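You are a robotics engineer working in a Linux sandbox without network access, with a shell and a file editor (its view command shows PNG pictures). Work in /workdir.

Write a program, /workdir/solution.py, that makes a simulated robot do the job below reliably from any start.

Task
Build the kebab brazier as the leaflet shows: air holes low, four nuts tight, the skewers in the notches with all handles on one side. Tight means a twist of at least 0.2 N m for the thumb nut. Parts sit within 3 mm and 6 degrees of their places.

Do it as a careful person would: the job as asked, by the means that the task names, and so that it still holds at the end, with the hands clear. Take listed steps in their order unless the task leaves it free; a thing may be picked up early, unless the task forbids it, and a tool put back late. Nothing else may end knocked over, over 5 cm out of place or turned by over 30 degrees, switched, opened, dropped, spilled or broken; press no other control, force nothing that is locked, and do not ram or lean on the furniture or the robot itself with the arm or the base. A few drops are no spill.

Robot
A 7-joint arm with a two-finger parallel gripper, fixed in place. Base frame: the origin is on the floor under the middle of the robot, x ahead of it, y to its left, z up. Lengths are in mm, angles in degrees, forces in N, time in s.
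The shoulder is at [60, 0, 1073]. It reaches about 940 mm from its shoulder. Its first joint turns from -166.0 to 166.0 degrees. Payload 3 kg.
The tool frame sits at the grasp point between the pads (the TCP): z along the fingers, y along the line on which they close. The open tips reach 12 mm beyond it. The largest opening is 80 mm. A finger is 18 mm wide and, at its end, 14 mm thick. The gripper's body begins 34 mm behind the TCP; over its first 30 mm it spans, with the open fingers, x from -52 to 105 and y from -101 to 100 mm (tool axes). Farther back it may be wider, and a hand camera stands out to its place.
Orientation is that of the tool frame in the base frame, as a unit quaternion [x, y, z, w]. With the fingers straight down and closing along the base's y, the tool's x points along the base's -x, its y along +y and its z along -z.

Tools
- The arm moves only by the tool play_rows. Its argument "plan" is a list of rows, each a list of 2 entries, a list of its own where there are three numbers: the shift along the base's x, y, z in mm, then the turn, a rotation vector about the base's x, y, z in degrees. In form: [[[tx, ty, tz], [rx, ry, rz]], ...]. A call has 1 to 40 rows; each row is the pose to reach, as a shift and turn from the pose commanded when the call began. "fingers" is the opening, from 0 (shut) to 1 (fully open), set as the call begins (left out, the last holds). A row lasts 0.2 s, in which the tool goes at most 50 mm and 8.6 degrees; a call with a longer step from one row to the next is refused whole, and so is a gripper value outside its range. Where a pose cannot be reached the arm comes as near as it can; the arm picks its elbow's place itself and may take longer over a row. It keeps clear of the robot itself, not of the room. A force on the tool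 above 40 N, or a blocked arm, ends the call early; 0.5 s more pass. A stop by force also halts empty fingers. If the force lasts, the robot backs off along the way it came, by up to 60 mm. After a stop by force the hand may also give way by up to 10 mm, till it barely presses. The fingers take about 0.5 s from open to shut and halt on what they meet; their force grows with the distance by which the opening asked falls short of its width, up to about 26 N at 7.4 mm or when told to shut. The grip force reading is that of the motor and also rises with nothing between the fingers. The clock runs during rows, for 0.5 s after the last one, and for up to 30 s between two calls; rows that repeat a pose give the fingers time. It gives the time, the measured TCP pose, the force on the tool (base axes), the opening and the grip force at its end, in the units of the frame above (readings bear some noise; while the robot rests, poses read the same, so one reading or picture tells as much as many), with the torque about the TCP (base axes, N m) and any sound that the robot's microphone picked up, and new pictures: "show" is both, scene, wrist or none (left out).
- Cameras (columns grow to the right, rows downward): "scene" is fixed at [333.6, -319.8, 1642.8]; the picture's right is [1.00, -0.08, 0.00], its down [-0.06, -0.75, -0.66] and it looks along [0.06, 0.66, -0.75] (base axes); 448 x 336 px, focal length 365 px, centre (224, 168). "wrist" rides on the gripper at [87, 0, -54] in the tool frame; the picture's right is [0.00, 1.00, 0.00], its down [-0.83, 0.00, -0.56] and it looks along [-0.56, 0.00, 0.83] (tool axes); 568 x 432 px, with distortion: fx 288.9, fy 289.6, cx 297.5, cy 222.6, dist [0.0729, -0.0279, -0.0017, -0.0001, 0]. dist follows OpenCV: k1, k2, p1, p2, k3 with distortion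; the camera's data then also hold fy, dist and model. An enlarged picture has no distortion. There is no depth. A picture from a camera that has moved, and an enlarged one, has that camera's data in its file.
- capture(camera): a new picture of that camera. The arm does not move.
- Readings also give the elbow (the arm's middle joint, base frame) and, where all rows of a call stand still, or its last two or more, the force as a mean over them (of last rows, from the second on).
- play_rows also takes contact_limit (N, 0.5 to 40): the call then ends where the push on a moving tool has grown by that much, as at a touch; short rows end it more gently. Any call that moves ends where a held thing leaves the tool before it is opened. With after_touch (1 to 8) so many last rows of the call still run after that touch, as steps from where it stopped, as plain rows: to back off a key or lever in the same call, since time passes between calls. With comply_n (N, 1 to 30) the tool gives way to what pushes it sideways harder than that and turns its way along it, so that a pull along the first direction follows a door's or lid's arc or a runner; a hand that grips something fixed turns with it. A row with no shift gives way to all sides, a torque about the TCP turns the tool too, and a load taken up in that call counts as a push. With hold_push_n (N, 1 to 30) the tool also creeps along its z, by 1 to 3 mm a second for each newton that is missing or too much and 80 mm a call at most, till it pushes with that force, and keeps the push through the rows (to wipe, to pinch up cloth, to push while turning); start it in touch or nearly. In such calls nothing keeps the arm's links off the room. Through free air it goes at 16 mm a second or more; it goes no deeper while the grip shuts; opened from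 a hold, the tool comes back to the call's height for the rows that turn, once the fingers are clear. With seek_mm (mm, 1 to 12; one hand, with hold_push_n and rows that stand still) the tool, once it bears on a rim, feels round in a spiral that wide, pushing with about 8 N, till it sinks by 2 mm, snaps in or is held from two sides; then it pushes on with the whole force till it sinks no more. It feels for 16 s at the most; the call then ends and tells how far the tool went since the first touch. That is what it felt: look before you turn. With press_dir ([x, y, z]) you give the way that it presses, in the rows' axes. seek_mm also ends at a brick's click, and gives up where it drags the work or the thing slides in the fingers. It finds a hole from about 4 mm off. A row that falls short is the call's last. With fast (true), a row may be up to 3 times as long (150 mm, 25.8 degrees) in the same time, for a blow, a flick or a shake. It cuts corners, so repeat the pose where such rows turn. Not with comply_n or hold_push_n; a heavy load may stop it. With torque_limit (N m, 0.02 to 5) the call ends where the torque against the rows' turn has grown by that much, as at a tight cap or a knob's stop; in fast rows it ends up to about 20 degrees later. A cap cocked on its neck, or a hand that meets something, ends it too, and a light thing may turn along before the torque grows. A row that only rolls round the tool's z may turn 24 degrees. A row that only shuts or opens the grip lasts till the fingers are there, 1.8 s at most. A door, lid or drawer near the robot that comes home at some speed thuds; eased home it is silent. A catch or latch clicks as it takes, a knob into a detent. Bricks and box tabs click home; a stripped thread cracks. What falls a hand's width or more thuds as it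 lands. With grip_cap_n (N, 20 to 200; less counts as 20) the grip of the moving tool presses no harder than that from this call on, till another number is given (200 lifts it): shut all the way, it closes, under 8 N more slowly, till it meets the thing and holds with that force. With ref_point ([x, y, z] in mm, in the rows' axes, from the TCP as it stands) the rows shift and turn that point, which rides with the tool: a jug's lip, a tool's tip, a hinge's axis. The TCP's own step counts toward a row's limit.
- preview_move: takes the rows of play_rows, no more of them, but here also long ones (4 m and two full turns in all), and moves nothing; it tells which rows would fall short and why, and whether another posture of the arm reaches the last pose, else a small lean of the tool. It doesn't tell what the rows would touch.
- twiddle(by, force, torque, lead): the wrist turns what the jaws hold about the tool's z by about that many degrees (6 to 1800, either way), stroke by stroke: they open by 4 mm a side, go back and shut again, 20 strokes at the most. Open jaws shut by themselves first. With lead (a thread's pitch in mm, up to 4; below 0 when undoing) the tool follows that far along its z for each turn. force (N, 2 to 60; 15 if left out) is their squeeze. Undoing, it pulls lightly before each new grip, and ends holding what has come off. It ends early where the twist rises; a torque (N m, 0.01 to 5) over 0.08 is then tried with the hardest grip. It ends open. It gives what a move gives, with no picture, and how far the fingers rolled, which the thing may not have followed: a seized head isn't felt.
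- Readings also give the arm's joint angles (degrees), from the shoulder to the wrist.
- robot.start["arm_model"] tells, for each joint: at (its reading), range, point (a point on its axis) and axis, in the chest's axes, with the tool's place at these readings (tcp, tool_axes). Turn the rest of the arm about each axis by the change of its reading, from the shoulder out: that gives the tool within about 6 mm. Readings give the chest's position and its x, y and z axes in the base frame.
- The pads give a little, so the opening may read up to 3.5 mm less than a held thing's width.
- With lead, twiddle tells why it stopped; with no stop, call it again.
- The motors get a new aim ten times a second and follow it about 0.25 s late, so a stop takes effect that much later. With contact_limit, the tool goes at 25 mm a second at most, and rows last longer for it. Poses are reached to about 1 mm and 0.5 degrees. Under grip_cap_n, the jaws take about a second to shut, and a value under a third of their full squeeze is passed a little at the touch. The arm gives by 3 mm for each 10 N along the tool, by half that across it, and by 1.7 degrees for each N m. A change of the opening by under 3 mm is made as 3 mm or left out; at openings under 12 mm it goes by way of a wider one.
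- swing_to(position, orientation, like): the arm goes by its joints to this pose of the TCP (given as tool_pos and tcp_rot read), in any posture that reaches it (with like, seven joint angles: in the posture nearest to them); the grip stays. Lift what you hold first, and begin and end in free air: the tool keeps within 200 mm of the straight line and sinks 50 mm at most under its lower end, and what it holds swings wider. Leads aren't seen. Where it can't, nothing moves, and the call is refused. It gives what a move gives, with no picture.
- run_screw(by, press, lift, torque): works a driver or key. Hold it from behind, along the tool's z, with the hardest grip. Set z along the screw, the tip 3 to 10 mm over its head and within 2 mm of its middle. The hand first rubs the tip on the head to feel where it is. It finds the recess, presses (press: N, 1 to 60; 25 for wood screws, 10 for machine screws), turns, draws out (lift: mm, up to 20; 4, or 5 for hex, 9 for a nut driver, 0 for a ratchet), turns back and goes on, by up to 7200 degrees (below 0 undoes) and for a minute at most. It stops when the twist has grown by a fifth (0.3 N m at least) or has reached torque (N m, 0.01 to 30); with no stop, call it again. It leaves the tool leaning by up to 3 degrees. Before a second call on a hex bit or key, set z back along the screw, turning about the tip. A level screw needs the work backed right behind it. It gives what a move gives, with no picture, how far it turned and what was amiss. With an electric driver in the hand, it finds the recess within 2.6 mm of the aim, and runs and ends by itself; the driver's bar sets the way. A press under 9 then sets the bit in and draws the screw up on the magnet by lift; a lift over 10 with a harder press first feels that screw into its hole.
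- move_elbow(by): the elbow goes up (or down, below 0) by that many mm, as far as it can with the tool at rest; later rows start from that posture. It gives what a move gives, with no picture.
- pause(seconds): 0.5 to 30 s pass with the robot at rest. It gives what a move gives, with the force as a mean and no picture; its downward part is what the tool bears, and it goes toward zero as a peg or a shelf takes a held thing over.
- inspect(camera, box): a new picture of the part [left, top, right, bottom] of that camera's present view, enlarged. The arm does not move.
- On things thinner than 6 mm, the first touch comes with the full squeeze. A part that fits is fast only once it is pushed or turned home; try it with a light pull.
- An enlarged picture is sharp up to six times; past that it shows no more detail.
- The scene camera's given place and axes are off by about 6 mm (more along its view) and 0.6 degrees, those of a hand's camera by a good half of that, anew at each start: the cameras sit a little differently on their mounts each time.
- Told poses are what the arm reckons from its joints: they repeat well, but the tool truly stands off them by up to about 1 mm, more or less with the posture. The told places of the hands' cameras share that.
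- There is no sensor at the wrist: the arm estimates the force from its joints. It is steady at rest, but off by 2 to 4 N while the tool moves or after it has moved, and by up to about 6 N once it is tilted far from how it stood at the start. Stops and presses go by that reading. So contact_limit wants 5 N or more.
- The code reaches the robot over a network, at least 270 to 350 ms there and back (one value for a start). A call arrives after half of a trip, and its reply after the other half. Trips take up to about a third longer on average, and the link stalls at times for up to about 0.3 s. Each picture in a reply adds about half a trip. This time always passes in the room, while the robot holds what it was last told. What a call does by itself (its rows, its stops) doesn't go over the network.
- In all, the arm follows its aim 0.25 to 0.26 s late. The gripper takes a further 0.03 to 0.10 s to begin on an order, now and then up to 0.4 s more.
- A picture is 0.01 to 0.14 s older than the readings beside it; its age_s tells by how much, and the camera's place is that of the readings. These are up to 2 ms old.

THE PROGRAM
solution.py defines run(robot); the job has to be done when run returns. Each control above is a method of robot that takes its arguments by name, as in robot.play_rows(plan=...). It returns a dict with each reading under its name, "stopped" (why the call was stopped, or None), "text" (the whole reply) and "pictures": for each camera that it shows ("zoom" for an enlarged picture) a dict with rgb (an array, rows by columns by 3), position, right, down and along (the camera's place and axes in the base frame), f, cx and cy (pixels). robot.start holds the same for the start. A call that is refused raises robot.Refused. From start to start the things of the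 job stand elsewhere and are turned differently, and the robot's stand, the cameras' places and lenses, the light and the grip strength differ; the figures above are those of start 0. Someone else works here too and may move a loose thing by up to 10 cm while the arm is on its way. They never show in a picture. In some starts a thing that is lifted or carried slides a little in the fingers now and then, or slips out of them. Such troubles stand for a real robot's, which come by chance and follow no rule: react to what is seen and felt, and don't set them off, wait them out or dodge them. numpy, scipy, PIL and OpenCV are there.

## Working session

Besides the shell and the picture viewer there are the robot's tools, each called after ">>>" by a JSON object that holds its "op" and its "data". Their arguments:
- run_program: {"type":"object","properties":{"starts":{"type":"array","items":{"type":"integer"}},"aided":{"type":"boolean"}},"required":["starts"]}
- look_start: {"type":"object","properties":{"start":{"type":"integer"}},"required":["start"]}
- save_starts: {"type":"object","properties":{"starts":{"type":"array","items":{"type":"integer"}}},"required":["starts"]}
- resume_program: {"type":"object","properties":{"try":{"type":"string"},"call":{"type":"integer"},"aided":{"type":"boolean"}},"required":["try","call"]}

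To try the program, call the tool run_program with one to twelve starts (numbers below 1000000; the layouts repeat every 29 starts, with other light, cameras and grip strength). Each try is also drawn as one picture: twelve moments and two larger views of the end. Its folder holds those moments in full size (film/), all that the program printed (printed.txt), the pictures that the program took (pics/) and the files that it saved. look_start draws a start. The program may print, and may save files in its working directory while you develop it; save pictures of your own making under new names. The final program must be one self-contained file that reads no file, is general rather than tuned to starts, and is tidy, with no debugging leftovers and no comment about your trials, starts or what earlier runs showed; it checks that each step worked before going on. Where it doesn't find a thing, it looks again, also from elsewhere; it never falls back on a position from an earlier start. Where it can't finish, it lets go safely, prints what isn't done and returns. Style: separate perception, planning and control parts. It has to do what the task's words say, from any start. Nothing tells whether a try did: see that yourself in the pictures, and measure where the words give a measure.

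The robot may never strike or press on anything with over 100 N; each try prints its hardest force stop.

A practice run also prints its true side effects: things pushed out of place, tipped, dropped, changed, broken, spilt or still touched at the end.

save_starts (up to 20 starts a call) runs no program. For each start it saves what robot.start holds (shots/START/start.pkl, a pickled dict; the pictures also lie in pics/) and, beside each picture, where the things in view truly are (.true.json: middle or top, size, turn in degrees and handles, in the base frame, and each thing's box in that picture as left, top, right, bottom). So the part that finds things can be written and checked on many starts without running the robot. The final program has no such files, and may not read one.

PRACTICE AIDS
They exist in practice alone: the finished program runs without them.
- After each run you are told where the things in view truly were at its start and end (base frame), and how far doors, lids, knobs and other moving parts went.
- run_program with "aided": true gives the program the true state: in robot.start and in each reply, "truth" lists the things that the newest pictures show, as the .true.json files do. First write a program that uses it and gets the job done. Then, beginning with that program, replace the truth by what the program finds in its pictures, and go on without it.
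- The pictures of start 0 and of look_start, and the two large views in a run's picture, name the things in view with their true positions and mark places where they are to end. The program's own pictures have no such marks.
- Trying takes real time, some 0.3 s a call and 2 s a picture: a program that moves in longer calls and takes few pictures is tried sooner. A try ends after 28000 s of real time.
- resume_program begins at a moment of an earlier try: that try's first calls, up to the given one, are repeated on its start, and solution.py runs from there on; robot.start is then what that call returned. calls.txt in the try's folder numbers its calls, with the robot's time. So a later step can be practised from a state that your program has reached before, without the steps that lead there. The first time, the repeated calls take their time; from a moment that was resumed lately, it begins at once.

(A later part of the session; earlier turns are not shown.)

```bash
cd /workdir; sed -n 215,450p src/60_planner.py
```

```text
        return first(thing.kind is step and self.direct(thing) or self.aside(thing) for thing in strays)

    def unblocking(self, step):
        """A way to set aside what keeps the hand from a thing of a step."""
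        for thing in self.scene.loose(step):
            near = [other for other in self.scene.loose(*STEPS) if other is not thing and other.solid.gap(thing.skin.T) < 110]
            for gone in [[other] for other in near] + [near] * (len(near) > 1):
                planner = self.supposing(gone)
                freed = planner.direct(thing) or planner.aside(thing)
                room = swept(freed) if freed else NOTHING
                plan = first(self.aside(other, keep_clear=room) for other in gone if room.gap(other.skin.T) < 6)
                if plan is not None:
                    return plan
        return None

    def supposing(self, gone=(), added=()):
        return Planner(self.kinematics, self.scene.supposing(gone, added))

    def at_step(self, kind):
        """A planner for the time when the steps before one are done."""
        earlier = STEPS[:STEPS.index(kind)]
        return self.supposing(self.scene.loose(*earlier), [Thing(each, seat, self.scene.base) for each in earlier
                                                           for seat in self.free_seats(each)])

    def outlook(self, thing):
        """What it will cost to take a thing straight to its seat, as the last of its step."""
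        others = [other for other in self.scene.loose(thing.kind) if other is not thing]
        seated = [Thing(thing.kind, seat, self.scene.base) for seat in self.free_seats(thing.kind, [thing])[:len(others)]]
        plan = self.at_step(thing.kind).supposing(others, seated).direct(thing)
        return np.inf if plan is None else plan.cost

    def prospect(self, thing, rank=np.inf):
        """The same, with halts below a rank on the way if need be."""
        cost = self.outlook(thing)
        plan = self.aside(thing, rank) if cost == np.inf and (thing.fallen or thing.carrier is None) else None
        return cost if plan is None else plan.cost + self.HANDLING

    def clearing(self, step):
        """A way to set aside a thing that the work of a step would hem in, or None."""
        later = STEPS[STEPS.index(step) + 1:]
        for thing in self.scene.loose(*later):
            if thing.carrier is None and self.scene.base.solid.gap(thing.skin.T) < 130:
                cost = self.outlook(thing)
                now = self.aside(thing) if cost > self.AWKWARD else None
                if now is not None and now.cost + self.HANDLING < cost:
                    then = self.at_step(later[0]).aside(thing)
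                    if then is None or then.cost > now.cost + 4:
                        return now
        return None

    def berths(self, thing, stance, count=14):
        """Some free spots on the table for a thing in a stance, the roomiest first."""
        chart = TableMap(self.scene, thing)
        spots = chart.free_spots(3)
        away = np.linalg.norm((spots - self.scene.base.centre)[:, :2], axis=1)
        radii = np.linalg.norm((spots - self.kinematics.shoulder)[:, :2], axis=1)
        appeal = (40 * ramp(away, 120, 240) - np.maximum(np.abs(radii - 590) - 110, 0)
                  - 50 * ramp(chart.depth(spots), 70, 0))
        footprint = spread_out(transform(stance, thing.kind.skin), 30)
        yaws = np.arange(0, 360 / min(thing.kind.folds, 4) if tilt_of(stance) < 1 else 360, 22.5)
        rooms = np.array([chart.room(spots[:, None] + transform(turn(z=yaw), footprint)).min(1) for yaw in yaws])
        worth = np.where(rooms > 14, np.minimum(rooms, 60) + appeal, -np.inf)
        for _ in range(count):
            way, spot = np.unravel_index(worth.argmax(), worth.shape)
            if np.isinf(worth[way, spot]):
                return
            yield level_pose(*spots[spot], yaws[way])
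            worth[np.ix_(np.abs(wrap(yaws - yaws[way])) < 50, np.linalg.norm(spots - spots[spot], axis=1) < 50)] = -np.inf

    def sites(self, thing, stop):
        """The spots for a halt, the most promising first."""
        if stop.site is TABLE:
            return self.berths(thing, stop.release)
        if stop.site is WALLS:
            bearers = [self.scene.base] + [each for each in self.scene.of_kind(*PLATES) if each.carrier is self.scene.base]
            spots = [level_pose(0, y, FLOOR + 60, yaw) for y, yaw in product((0, 12, -12), (0, 180)) if len(bearers) > 4]
        else:
            room = (RACK.size[0] - np.ptp(transform(stop.release, thing.kind.skin)[:, 0])) / 2 - 5
            bearers = [self.scene.rack]
            spots = [level_pose(x, SLOT_PITCH * slot, SLOT_FLOOR, yaw)
                     for x, slot, yaw in product(spaced(-room, room, 45) if room > 5 else [0], (-1, 0, 1), (0, 180))]
        others = Obstacles(self.scene, thing, *bearers)
        spots = [spot for spot in (bearers[0].pose @ spot for spot in spots)
                 if others.gap(thing.kind.solid.at(spot @ stop.release), with_table=False) > 6]
        return sorted(spots, key=lambda spot: self.kinematics.radius(spot[:3, 3]))

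    def aside(self, thing, rank=np.inf, keep_clear=NOTHING):
        """A way to set a thing down, turned over if need be, that brings it nearer to its seat; or None."""
        around = Obstacles(self.scene)
        picks = [(grip, self.pick(thing, grip, around)) for grip in GRIPS[thing.kind]]
        picks = sorted(((grip, pick) for grip, pick in picks if pick), key=lambda entry: entry[0].cost + entry[1].cost)
        return first(self.halting(thing, picks, stop, keep_clear) for stop in HALTS[thing.kind] if picks and stop.rank < rank)

    def halting(self, thing, picks, stop, keep_clear):
        """The best way to one kind of halt with one of some picks, or None."""
        kind, rest, best = thing.kind, Obstacles(self.scene, thing), None
        plain = stop is HALTS[kind][0] and stop.site is TABLE
        for spot in self.sites(thing, stop):
            if keep_clear.gap(transform(spot @ stop.rest, kind.skin).T) < 8:
                continue
            usable = [(grip, pick) for grip, pick in picks
                      if any(self.is_handy(twin @ grip.tool) for twin in kind.twins(spot @ stop.release))][:24]
            places = [(grip, pick, self.hold(kind, spot @ stop.release, grip, rest, self.RELEASE_SLACKS))
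                      for grip, pick in usable]
            ways = [(grip.cost + pick.cost + place.cost, grip, pick, place) for grip, pick, place in places if place]
            cost, grip, pick, place = min(ways, default=(np.inf, None, None, None), key=lambda way: way[0])
            if cost < (np.inf if best is None else best.cost):
                outcome = Thing(kind, place.frame if plain else spot @ stop.rest,
                                self.scene.rack if stop.site is SLOT else None)
                outcome.fallen = not plain
                onward = self.supposing([thing], [outcome]).prospect(outcome, stop.rank)
                if cost + onward < (np.inf if best is None else best.cost):
                    best = Plan(PARK if plain else TURN, thing, grip, pick, place, outcome, cost + onward)
                    if cost + onward < usable[0][0].cost + usable[0][1].cost + (6 if plain else 20 + 30 * stop.rank):
                        break
        return best

    def refuges(self, thing, tool):
        """Where a thing can be set down that is held with the tool at a pose on it, and the carrier there."""
        kind, rack, obstacles = thing.kind, self.scene.rack, Obstacles(self.scene)
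        grip = min(GRIPS[kind], key=lambda each: distance(each.tool, tool) + angle(each.tool, tool))._replace(tool=tool)
        was = Thing(kind, thing.stand)
        if is_slotted(was, rack):
            homes = [(rack.pose @ in_slot(kind, inverse(rack.pose) @ was.pose), SLOT)]
        else:
            homes = [] if self.scene.is_over_base(was) else [(was.pose, TABLE)]
        halts = ((spot @ stop.release, stop.site) for stop in HALTS[kind] for spot in self.sites(thing, stop))
        for frame, site in chain(homes, halts):
            leans = self.LEANS[:5] if site is SLOT else (0,)
            hold = self.hold(kind, frame, grip, obstacles, self.RELEASE_SLACKS, leans)
            if hold is not None:
                yield hold, rack if site is SLOT else None

    def towing(self, step):
        """A way to draw the rack nearer by one of its plates, if it stands too far or in the way; or None."""
        rack = self.scene.rack
        plates = [plate for plate in self.scene.riders(rack) if tilt_of(plate.pose) < 12]
        wanted = [thing for thing in self.scene.loose(step)
                  if rack.solid.gap(thing.skin.T) < 100 and self.prospect(thing) > (25 if thing in plates else 60)]
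        if not wanted:
            return None
        limit = self.TOW_LIMIT - distance(rack.pose, rack.home)
        inward = -rack.pose[:3, 1] * np.sign(rack.pose[:3, 1] @ (rack.centre - self.kinematics.shoulder))
        around, rest = Obstacles(self.scene), Obstacles(self.scene, rack, *plates)
        firm = Obstacles(self.scene, rack, *plates, *self.scene.loose(GRATE, RAIL))
        picks = [(plate, grip, self.pick(plate, grip, around)) for plate, grip in product(plates, TOW_GRIPS)]
        plans = []
        for length in np.arange(10, limit + 1, 5):
            pull = pose(inward * length)
            if firm.gap(rack.solid.at(pull), with_table=False) < 3:
                break
            moved = Thing(RACK, pull @ rack.pose)
            riders = {plate: Thing(plate.kind, pull @ plate.pose, moved) for plate in plates}
            planner = self.supposing([rack, *plates], [moved, *riders.values()])
            onward = max(planner.prospect(riders.get(thing, thing)) for thing in wanted)
            onward += length / 5 + 8 * (rest.gap(rack.solid.at(pull), with_table=False) < 3)
            for plate, grip, pick in picks if onward < np.inf else ():
                place = pick and self.try_hold(plate.kind, pull @ pick.frame, grip, rest, self.RELEASE_SLACKS)
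                if place:
                    lever = abs((plate.centre - rack.centre) @ rack.pose[:3, 0])
                    plans.append(Plan(TOW, plate, grip, pick, place, riders[plate],
                                      grip.cost + pick.cost + onward + lever / 3))
        return min(plans, default=None, key=lambda plan: plan.cost)

    def is_covered(self, thing):
        """Whether another thing lies over it."""
        over = Solid.union(thing.solid.grown(-2).at(shift(z=height)) for height in (12, 24, 36))
        return any(over.contains(other.skin).any() for other in self.scene.things
                   if other is not thing and other.kind not in (BASE, RACK, REST, LEAFLET)
                   and np.linalg.norm(other.centre - thing.centre) < 250)

    def route(self, joints, goal, load, opening):
        """The stops of a way through free air."""
        hand, obstacles = HAND_BODY + finger_solid(opening) + load, Obstacles(self.scene)
        start = self.kinematics.forward(joints)
        needed = min(10.0, obstacles.gap(hand.at(start)) - 2, obstacles.gap(hand.at(goal)) - 2)

        def is_free(stops):
            postures = [joints] + [self.kinematics.solve(stop) for stop in stops]
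            if any(posture is None for posture in postures):
                return False
            return all(obstacles.gap(hand.at(tool)) >= needed for before, after in zip(postures, postures[1:])
                       for tool in self.kinematics.way(before, after, 5))

        def drawn_in(tool, rise):
            inward = max(self.kinematics.radius(tool[:3, 3]) - 580, 0) * heading(self.kinematics.azimuth(tool[:3, 3]))
            return pose(rise * UP - inward) @ tool

        for stops in ([goal], [drawn_in(goal, 40), goal], [drawn_in(start, 40), goal],
                      *[[drawn_in(start, rise), drawn_in(goal, rise), goal] for rise in (40, 110, 190)]):
            if is_free(stops):
                return stops
        raise NoWay("there is no free way for the arm")

    def safe_line(self, start, end, width):
        """The corners of a line over bare table, well within its edges, along which a thing does no harm if it falls."""
        chart = TableMap(self.scene)
        spots = np.vstack([end, start, chart.free_spots(12)])[:, :2]
        steps = spots[None] - spots[:, None]
        points = spots[:, None, None] + steps[:, :, None] * spaced(0.02, 0.98, 0.04)[:, None]
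        radii = np.linalg.norm(points - self.kinematics.shoulder[:2], axis=-1)
        risks = (1 + 6 * ramp(chart.depth(points), 80, 0) + 5 * ramp(chart.room(points) - width / 2, 35, 0)
                 + 8 * ramp(np.abs(radii - 560), 170, 230))
        onward = dijkstra(risks.mean(2) * np.linalg.norm(steps, axis=2) + 30, indices=0, return_predecessors=True)[1]
        line = [1]
        while line[-1]:
            line.append(onward[line[-1]])
        return spots[line]

    def low_way(self, joints, goal, load, opening):
        """Close-set poses that carry a load to a goal no higher than need be; None if there is no such way."""
        corners, last = np.vstack(load.corners()), self.kinematics.solve(goal)
        if last is None:
            return None
        middle, reach = corners.mean(0), np.linalg.norm(corners, axis=1).max()
        hand, obstacles = HAND_BODY + finger_solid(opening), Obstacles(self.scene)
        swaying = hand + load.grown(5 + reach / 16)
        line = self.safe_line(transform(self.kinematics.forward(joints), middle), transform(goal, middle), min(reach, 100))
        run = np.r_[0, np.cumsum(np.linalg.norm(np.diff(line, axis=0), axis=1))]
        way = []
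        for share in spaced(0, 1, 1 / max(run[-1] / 20, np.abs(last - joints).max() / 4, 1)):
            spot = np.array([*(np.interp(share * run[-1], run, column) for column in line.T), self.scene.table])
            tool = self.kinematics.forward(joints + share * (last - joints))
            tool = turn(z=self.kinematics.azimuth(spot) - self.kinematics.azimuth(transform(tool, middle))) @ tool
            tool = self.aloft(pose(spot - transform(tool, middle)) @ tool, load)
            if obstacles.gap((hand + load).at(tool)) < 8:
                return None
            while obstacles.gap(swaying.at(shift(z=-8) @ tool)) >= 12:
                tool = shift(z=-8) @ tool
            way.append(tool)
        heights = np.array([tool[2, 3] for tool in way])
        heights[[0, -1]] = np.maximum(heights[[0, -1]], (self.kinematics.forward(joints)[2, 3], goal[2, 3]))
        apart = np.abs(np.subtract.outer(*2 * [np.arange(len(way))]))
        eased = np.max(heights - 24 * np.maximum(apart - 1, 0), axis=1)
        way = [shift(z=height - tool[2, 3]) @ tool for tool, height in zip(way, eased)]
        return way if all(self.kinematics.solve(tool) is not None for tool in way[::3]) else None
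```

```bash
cd /workdir; grep -B8 -A6 "refused" runs/042_start98/out.txt | cut -c1-170; for s in 96 97; do grep -B8 -A12 "lies off" runs/042_start$s/out.txt | grep -v "rack\|rest" | cut -c1-150; done
```

```text
 345   chk post 11/198 [ 5.5 -0.9  0.   0.3] ERR [ 31.5 -76.2  18.4] yaw 32.3 tilt 0/0
 345   chk post 44/223 [ 4.4 -0.3  0.  -1.5] ERR [ 47.3 106.2  38.4] yaw 43.5 tilt 0/90
 345   chk post 27/205 [ 2.9 -0.3  0.   7.8] ERR [ 41.9 157.6  18.4] yaw -20.2 tilt 0/0
 345   FOUND post [ -69. -164.   11.] tilt 90 None ERR [-0.  -0.5  0.3] yaw -0.2 tilt 90/90
 345 PLAN #176 park post [ -47. -186.   11.] -> [ 288. -199.    0.] w22 x-10 p-10 r0>p80 r0 t0 cost 33 open 42.0 35.0
 357   see #179 post 80/92 [ 0.  -0.1  0.3 -0. ] ERR [ 0.2 -0.5  0.3] yaw -0.4 tilt 90/90
 359   see #181 post 77/84 [ 0.   0.1 -0.1  0. ] ERR [0.  0.6 0.3] yaw -0.3 tilt 90/90
 365   grasped 21.8
 369 SETBACK #186 the robot refused a move: row 2 steps farther than a row can; nothing moved []
 369 PUTDOWN #186 post
 371   held #189 244/256 [-0.3  0.2  0.3  0.   0.2 -0.1] ERR [-0.5  0.8 -0.2] yaw -14.0 tilt 90/90
 379   held #194 241/254 [-0.  -0.4 -0.1  0.1 -0.   0.1] ERR [-0.6 -0.   0.3] yaw 44.5 tilt 90/90
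 385   lower 6 gap -0.5 F [-1.   0.5  2.1] o 21.8 stopped in row 6: the force on
 410 REVIEW #211 post
 410   base #211 729/853 [-0.2  0.1  0. ]
1438 PLAN #531 seat skewer [433.  14.   6.] -> [ 76. -24.  89.] w5 x45 p-23 r0>p-21 r0 t0 cost 33 open 25.0 18.0
1443   see #534 skewer 105/128 [-0.1  0.9 -0.   0.2] ERR [-0.3 -0.7  0.2] yaw -0.0 tilt 2/15
1446   see #536 skewer 142/171 [-0.3  0.3 -0.   0.1] ERR [ 0.1 -0.7  0.2] yaw 0.1 tilt 2/15
1451   grasped 4.3
1463   base #544 127/199 [ 0.1 -0.9 -0.1]
1470   lower 6 gap 0.1 F [ 2.4 -1.4  1.3] o 4.3 stopped in row 7: the force on
1473   inspect ERR [ 26.  -28.6   0.2] yaw -0.1 tilt 0/0
1473   see #550 skewer 103/135 [ 4.1 -0.9  0.   0.4] ERR [3.5 2.7 0.2] yaw 0.3 tilt 0/0
1473 SETBACK #550 the skewer lies off its place []
1493 REVIEW #563 base
1493   base #563 683/966 [ 0. -0.  0.]
1493   chk skewer 453/544 [-2.7  0.2  0.   0.1] ERR [1.4 0.9 0.2] yaw 0.4 tilt 0/0
1493 PLAN #563 seat skewer [ 77. -23.  89.] -> [ 76. -24.  89.] w16 x-70 p0 r0>p0 r0 t0 cost 3 open 26.0 25.0
1498   see #566 skewer 124/138 [-1.6 -0.1  0.   0. ] ERR [ 0.4 -0.3  0.2] yaw 0.4 tilt 0/0
1500   see #568 skewer 126/137 [-0.   0.1  0.   0. ] ERR [ 0.3 -0.3  0.2] yaw 0.4 tilt 0/0
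1506   grasped 15.1
1512   base #576 102/122 [-0.4  0.6  0. ]
1517   lower 6 gap -0.2 F [ 1.6 -1.6  2.4] o 15.1 
1521   inspect ERR [ 26.1 -27.9   0.2] yaw -0.1 tilt 0/0
1533 PLAN #544 seat skewer [347.  66.  26.] -> [ 38. -24.  89.] w5 x45 p3 r0>p-6 r0 t0 cost 17 open 25.0 18.0
1539   see #547 skewer 131/137 [0.7 0.3 0.  0. ] ERR [-0.6 -0.7 -0. ] yaw 0.3 tilt 9/9
1541   see #549 skewer 165/179 [-0.2 -0.2 -0.  -0. ] ERR [-0.7 -0.4 -0. ] yaw 0.3 tilt 9/9
1547   grasped 4.3
1564   base #559 201/306 [-0.3 -1.3 -0.2]
1570   lower 6 gap 0.7 F [0.4 0.1 0.2] o 4.3 stopped in row 7: the force on
1574   inspect ERR [ 26.5 -27.5  -0.1] yaw -0.0 tilt 0/0
1574   see #565 skewer 142/161 [ 2.9 -0.3  0.  -0.1] ERR [ 2.8  2.3 -0.1] yaw -0.1 tilt 0/0
1574 SETBACK #565 the skewer lies off its place []
1594 REVIEW #578 base
1594   base #578 652/950 [-0.4 -0.8 -0.3]
1594   chk skewer 470/575 [-3.6  0.5  0.   0.1] ERR [-0.1  0.1 -0.1] yaw -0.0 tilt 0/0
1594 PLAN #578 seat skewer [ 38. -24.  89.] -> [ 38. -24.  89.] w16 x-70 p0 r0>p0 r0 t0 cost 3 open 26.0 25.0
1601   see #581 skewer 131/145 [ 0.1  0.   0.  -0. ] ERR [-0.   0.2 -0.1] yaw -0.0 tilt 0/0
1603   see #583 skewer 131/146 [-0.1  0.   0.  -0. ] ERR [-0.1  0.1 -0.1] yaw -0.0 tilt 0/0
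1609   grasped 15.1
1615   base #591 145/173 [0.5 0.6 0.1]
1620   lower 6 gap -0.3 F [-0.9  0.2  2.9] o 15.1 
1624   inspect ERR [ 26.3 -27.8  -0.1] yaw -0.2 tilt 0/0
```

```bash
cd /workdir; cat src/48_fallen.py
```

```text
# ----------------------------------------------------------------------------
# Perception: finding a thing that has fallen or been moved, however it lies
# ----------------------------------------------------------------------------

Fall = namedtuple("Fall", "attitudes variants likenesses")


def leanings(rolls, pitches):
    return [turn(y=pitch) @ turn(x=roll) for roll, pitch in product(rolls, pitches)]


def slides(*lengths):
    return [shift(length) for length in lengths]


FLIP = leanings((0, 180), [0])
ROLLS = leanings(range(0, 360, 15), [0])
HOLES_HIGH = [shift(z=36) @ turn(x=180)]
RAIL_ROLLS = leanings((0, 20, -20, 45, -45, 90, -90, 124, -124), [0])
NUT_TURNS = FLIP + [turn(z=yaw) @ turn(y=80) for yaw in range(0, 360, 45)]
POST_TURNS = [turn(z=roll) for roll in (0, 30, 60)]
FALLS = {POST: Fall(leanings([0], (0, 40, 70, 90)), POST_TURNS, POST_TURNS),
         LONG_PLATE: Fall(leanings([90], range(0, 41, 5)), ROLLS, slides(0, 22, -22, 44, -44) + HOLES_HIGH),
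         SHORT_PLATE: Fall(leanings([90], range(0, 91, 15)), ROLLS, slides(0, 26, -26) + HOLES_HIGH),
         GRATE: Fall(leanings((0, 20, 40), (0, 12, -12, 25, -25)), slides(0, 4, -4), slides(0, 12, -12, 24, -24)),
         RAIL: Fall(leanings([0], (0, 7, 15, 25, 40)), RAIL_ROLLS, RAIL_ROLLS + slides(12, -12, 38, -38, 76, -76)),
         NUT: Fall(FLIP, NUT_TURNS, NUT_TURNS),
         SKEWER: Fall(leanings([0], (0, 15, 35, 60)), [turn(), turn(z=180)], leanings([0], (0, 5, -5, 10, -10)))}


REPOSES = {POST: [POST.resting(turn(y=tilt)) for tilt in (0, 90)],
           GRATE: [np.eye(4)],
           RAIL: [RAIL.resting(turn(x=roll)) for roll in (0, 90, 124)],
           NUT: [NUT.resting(turn(y=tilt)) for tilt in (0, 73, 180)],
           SKEWER: SKEWER.stances[:1],
           **{kind: [kind.resting(turn(x=90))] for kind in PLATES}}


def seek_fallen(scene, kind, space, hints=(), tries=5):
    """The best free fit of a kind of thing: at the hinted poses, or where its colour shows unaccounted for."""
    fall, others = FALLS[kind], scene.solid().grown(-1)
    middle = kind.patches[0].solid.frames[:, :3, 3].mean(0)
    swing = float(np.clip(1200 / kind.size.max(), 6, 25))
    spread = {NUT: (7, 7, 7, 25, 25, 0), SKEWER: (7, 7, 7, 0, 10, 10)}.get(kind, (7, 7, 7, 15, swing, swing))

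    def fit(start, search):
        views = nearest_views(space.views, transform(start, middle))
        found = fit_pose(views, kind.marks, start, spread, search, pose(middle), others)
        skin = transform(found.pose, kind.skin)
        sunk = (skin[:, 2] < scene.table - 6) | others.grown(-2).contains(skin)
        return found if sunk.mean() < 0.1 else found._replace(count=0)

    def best(start, changes, search):
        return max((fit(start @ about(middle, change), search) for change in changes), key=merit)

    hinted = max((fit(hint, 5) for hint in hints), key=merit, default=None)
    fits = [best(hinted.pose, fall.likenesses, 4)] if hinted else []
    guesses = [guess for attitude in fall.attitudes
               for guess in space.search(kind.patches, kind.resting(attitude), 1, 0.2, lifts=14, count=3)]
    guesses = [guess for _, guess in sorted(guesses, key=lambda entry: -entry[0])]
    for attempt in range(tries):
        if not guesses or attempt and any(each.support > 0.75 and each.count > kind.size.max() for each in fits):
            break
        guess = guesses.pop(0)
        fits.append(best(best(guess, fall.variants, 7).pose, fall.likenesses, 4))
        guesses = [other for other in guesses if distance(other, guess) > 10 or angle(other, guess) > 15]
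    return max(fits, key=merit, default=Fit(np.eye(4), 0, 0))


def levelled(kind, frame):
    """A round thing's pose, turned about its own axis till its y lies level."""
    if kind is SKEWER:
        return frame @ turn(x=np.degrees(np.arctan2(-frame[2, 1], frame[2, 2])))
    return frame @ turn(z=np.degrees(np.arctan2(frame[2, 1], frame[2, 0]))) if kind is NUT else frame


def reposed(scene, kind, fit, views):
    """A fit set down on the bare table in an attitude that is stable there, if the pictures agree."""
    others, frame = scene.solid().grown(-1), levelled(kind, fit.pose)
    centre, levels = transform(frame, kind.middle), []
    propped = others.gap(transform(frame, kind.skin).T) < 6
    for repose in REPOSES[kind]:
        upward = max((twin[:3, :3] @ repose[2, :3] for twin in kind.twins(frame)), key=lambda way: way[2])
        slant = np.degrees(np.arccos(min(upward[2], 1)))
        drop = centre[2] - scene.table - transform(repose, kind.middle)[2]
        if slant < (18 if propped else 35) and abs(drop) < 12:
            laid = shift(z=-drop) @ about(centre, turn(*slant * unit(np.cross(upward, UP)))) @ frame
            level = fit_pose(nearest_views(views, centre), kind.marks, laid, (6, 6, 0, 0, 0, 5), 6,
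                             inverse(laid) @ pose(centre - drop * UP), others)
            if level.count > 0.75 * fit.count and not others.grown(-2).contains(transform(level.pose, kind.skin)).any():
                levels.append(level)
    return max(levels, key=merit, default=fit)


def is_seated(kind, frame, seat):
    along, across, up = transform(inverse(seat), transform(frame, kind.middle)) - kind.middle
    raised = NUT_TRAVEL + 5 if kind is NUT else 0
    return (np.hypot(along, across) < (2.5 if kind in (GRATE, SKEWER) else 4) and -4 < up < 3.5 + raised
            and min(angle(frame, twin) for twin in kind.twins(seat)) < (12 if kind in (NUT, POST) else 5))


def stood_in_slot(kind, frame, rack):
    """A plate's pose with its foot in the rack's nearest slot, leaning so that its top edge stays where it is."""
    upright = rack.pose @ in_slot(kind, inverse(rack.pose) @ frame)
    aside = transform(inverse(upright) @ frame, kind.size * UP)[1]
    return upright @ turn(x=-np.degrees(aside / kind.size[2]))


def settle(scene, thing, frame, views):
    """Take a lost thing back into the scene at a pose: in a seat, in the rack, on the table or anyhow."""
    kind = thing.kind
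    thing.pose, thing.carrier, thing.tight = levelled(kind, frame), None, False
    seats = [seat for seat in scene.vacant(kind) if is_seated(kind, thing.pose, seat)]
    if seats:
        thing.pose, thing.carrier = (pose(frame[:3, 3], seats[0][:3, :3]) if kind is NUT else seats[0]), scene.base
    elif kind in PLATES:
        thing.carrier = scene.rack if is_slotted(thing, scene.rack) else None
        if thing.carrier and tilt_of(frame) < 12:
            thing.pose = stood_in_slot(kind, frame, scene.rack)
    elif kind is not SKEWER and tilt_of(frame) < 12 and abs(frame[2, 3] - scene.table) < 5:
        upright = scene.examine(kind, scene.laid(thing.pose, np.eye(4)), views)
        if kind in (NUT, POST) or tilt_of(frame) < 4:
            thing.pose = upright.pose
    thing.fallen |= kind is not SKEWER and tilt_of(thing.pose) > 12
    scene.lost.remove(thing)
    scene.things.append(thing)


def seek_lost(scene, views, centre, reach):
    """Seek the lost things round a point; gives those that were found."""
    found = []
    for thing in list(scene.lost):
        space = ColourSpace(views, np.r_[centre[:2], scene.table], reach, 140, known=scene.things, quorum=2.5)
        slots = [scene.rack.pose @ slot for kind, slot in RACK_LOAD if kind is thing.kind]
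        usual = [place for place in [thing.stand] + scene.vacant(thing.kind) + slots
                 if all(distance(place, other.pose) > 10 for other in scene.of_kind(thing.kind))]
        fit = reposed(scene, thing.kind, seek_fallen(scene, thing.kind, space, [thing.pose] + usual), views)
        plain = max((track_standing(scene, Thing(thing.kind, place), nearest_views(views, place[:3, 3]), 6)
                     for place in usual + [fit.pose] * bool(fit.count and tilt_of(fit.pose) < 12)), key=merit, default=fit)
        if plain.count > 40 and plain.support > max(0.6, fit.support - 0.1):
            fit = plain
        if fit.support > 0.5 and fit.count > max(40, 0.6 * thing.kind.size.max()):
            settle(scene, thing, fit.pose, views)
            found.append(thing)
    return found


def follow_carrier(scene, carrier, views):
    """Bring the pose of the base, the rack or the skewers' rest up to date."""
    kind, riders = carrier.kind, scene.riders(carrier)

    def fit_near(guess, around):
        near = nearest_views(views, guess[:3, 3])
        if kind is BASE:
            return track_base(scene, carrier, near, guess)
        return track_holder(around, carrier, near, guess, asides=(0, 10, -10, 22, -22))

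    fit = fit_near(carrier.pose, scene)
    if fit.tried > 150 and fit.support < 0.45:
        rest = scene.supposing([carrier, *riders])
        space = ColourSpace(views, carrier.pose[:3, 3], 260, 30, known=rest.things)
        guesses = [min(kind.twins(guess), key=lambda twin: angle(twin, carrier.pose))
                   for _, guess in space.search(kind.patches[:1], np.eye(4), kind.folds, count=3)]
        fit = max([fit] + [fit_near(guess, rest) for guess in guesses], key=merit)
    if fit.count > 100 and fit.support > 0.35:
        scene.move(carrier, fit.pose)


def review(scene, views, suspect):
    """Find a suspect thing anew, and with it all round it that is no longer as it was."""
    place = suspect.centre
    if suspect.kind in STEPS:
        scene.forget(suspect)
    near = [thing for thing in scene.things if thing.solid.gap(suspect.skin.T) < 115]
    for thing in near:
        if thing.kind in (BASE, RACK, REST):
            follow_carrier(scene, thing, views)
    for thing in near:
        if thing.kind in STEPS and (thing.carrier is not scene.base or thing.kind is suspect.kind):
            fit = track_standing(scene, thing, nearest_views(views, thing.centre), 7 if thing.carrier is scene.rack else 4)
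            if fit.tried > 40 and fit.support < {scene.base: 0.35, scene.rack: 0.5, None: 0.65}[thing.carrier]:
                scene.forget(thing)
            elif fit.tried > 40 and thing.carrier is not scene.base:
                thing.pose = fit.pose
    seek_lost(scene, views, place, 330)
```

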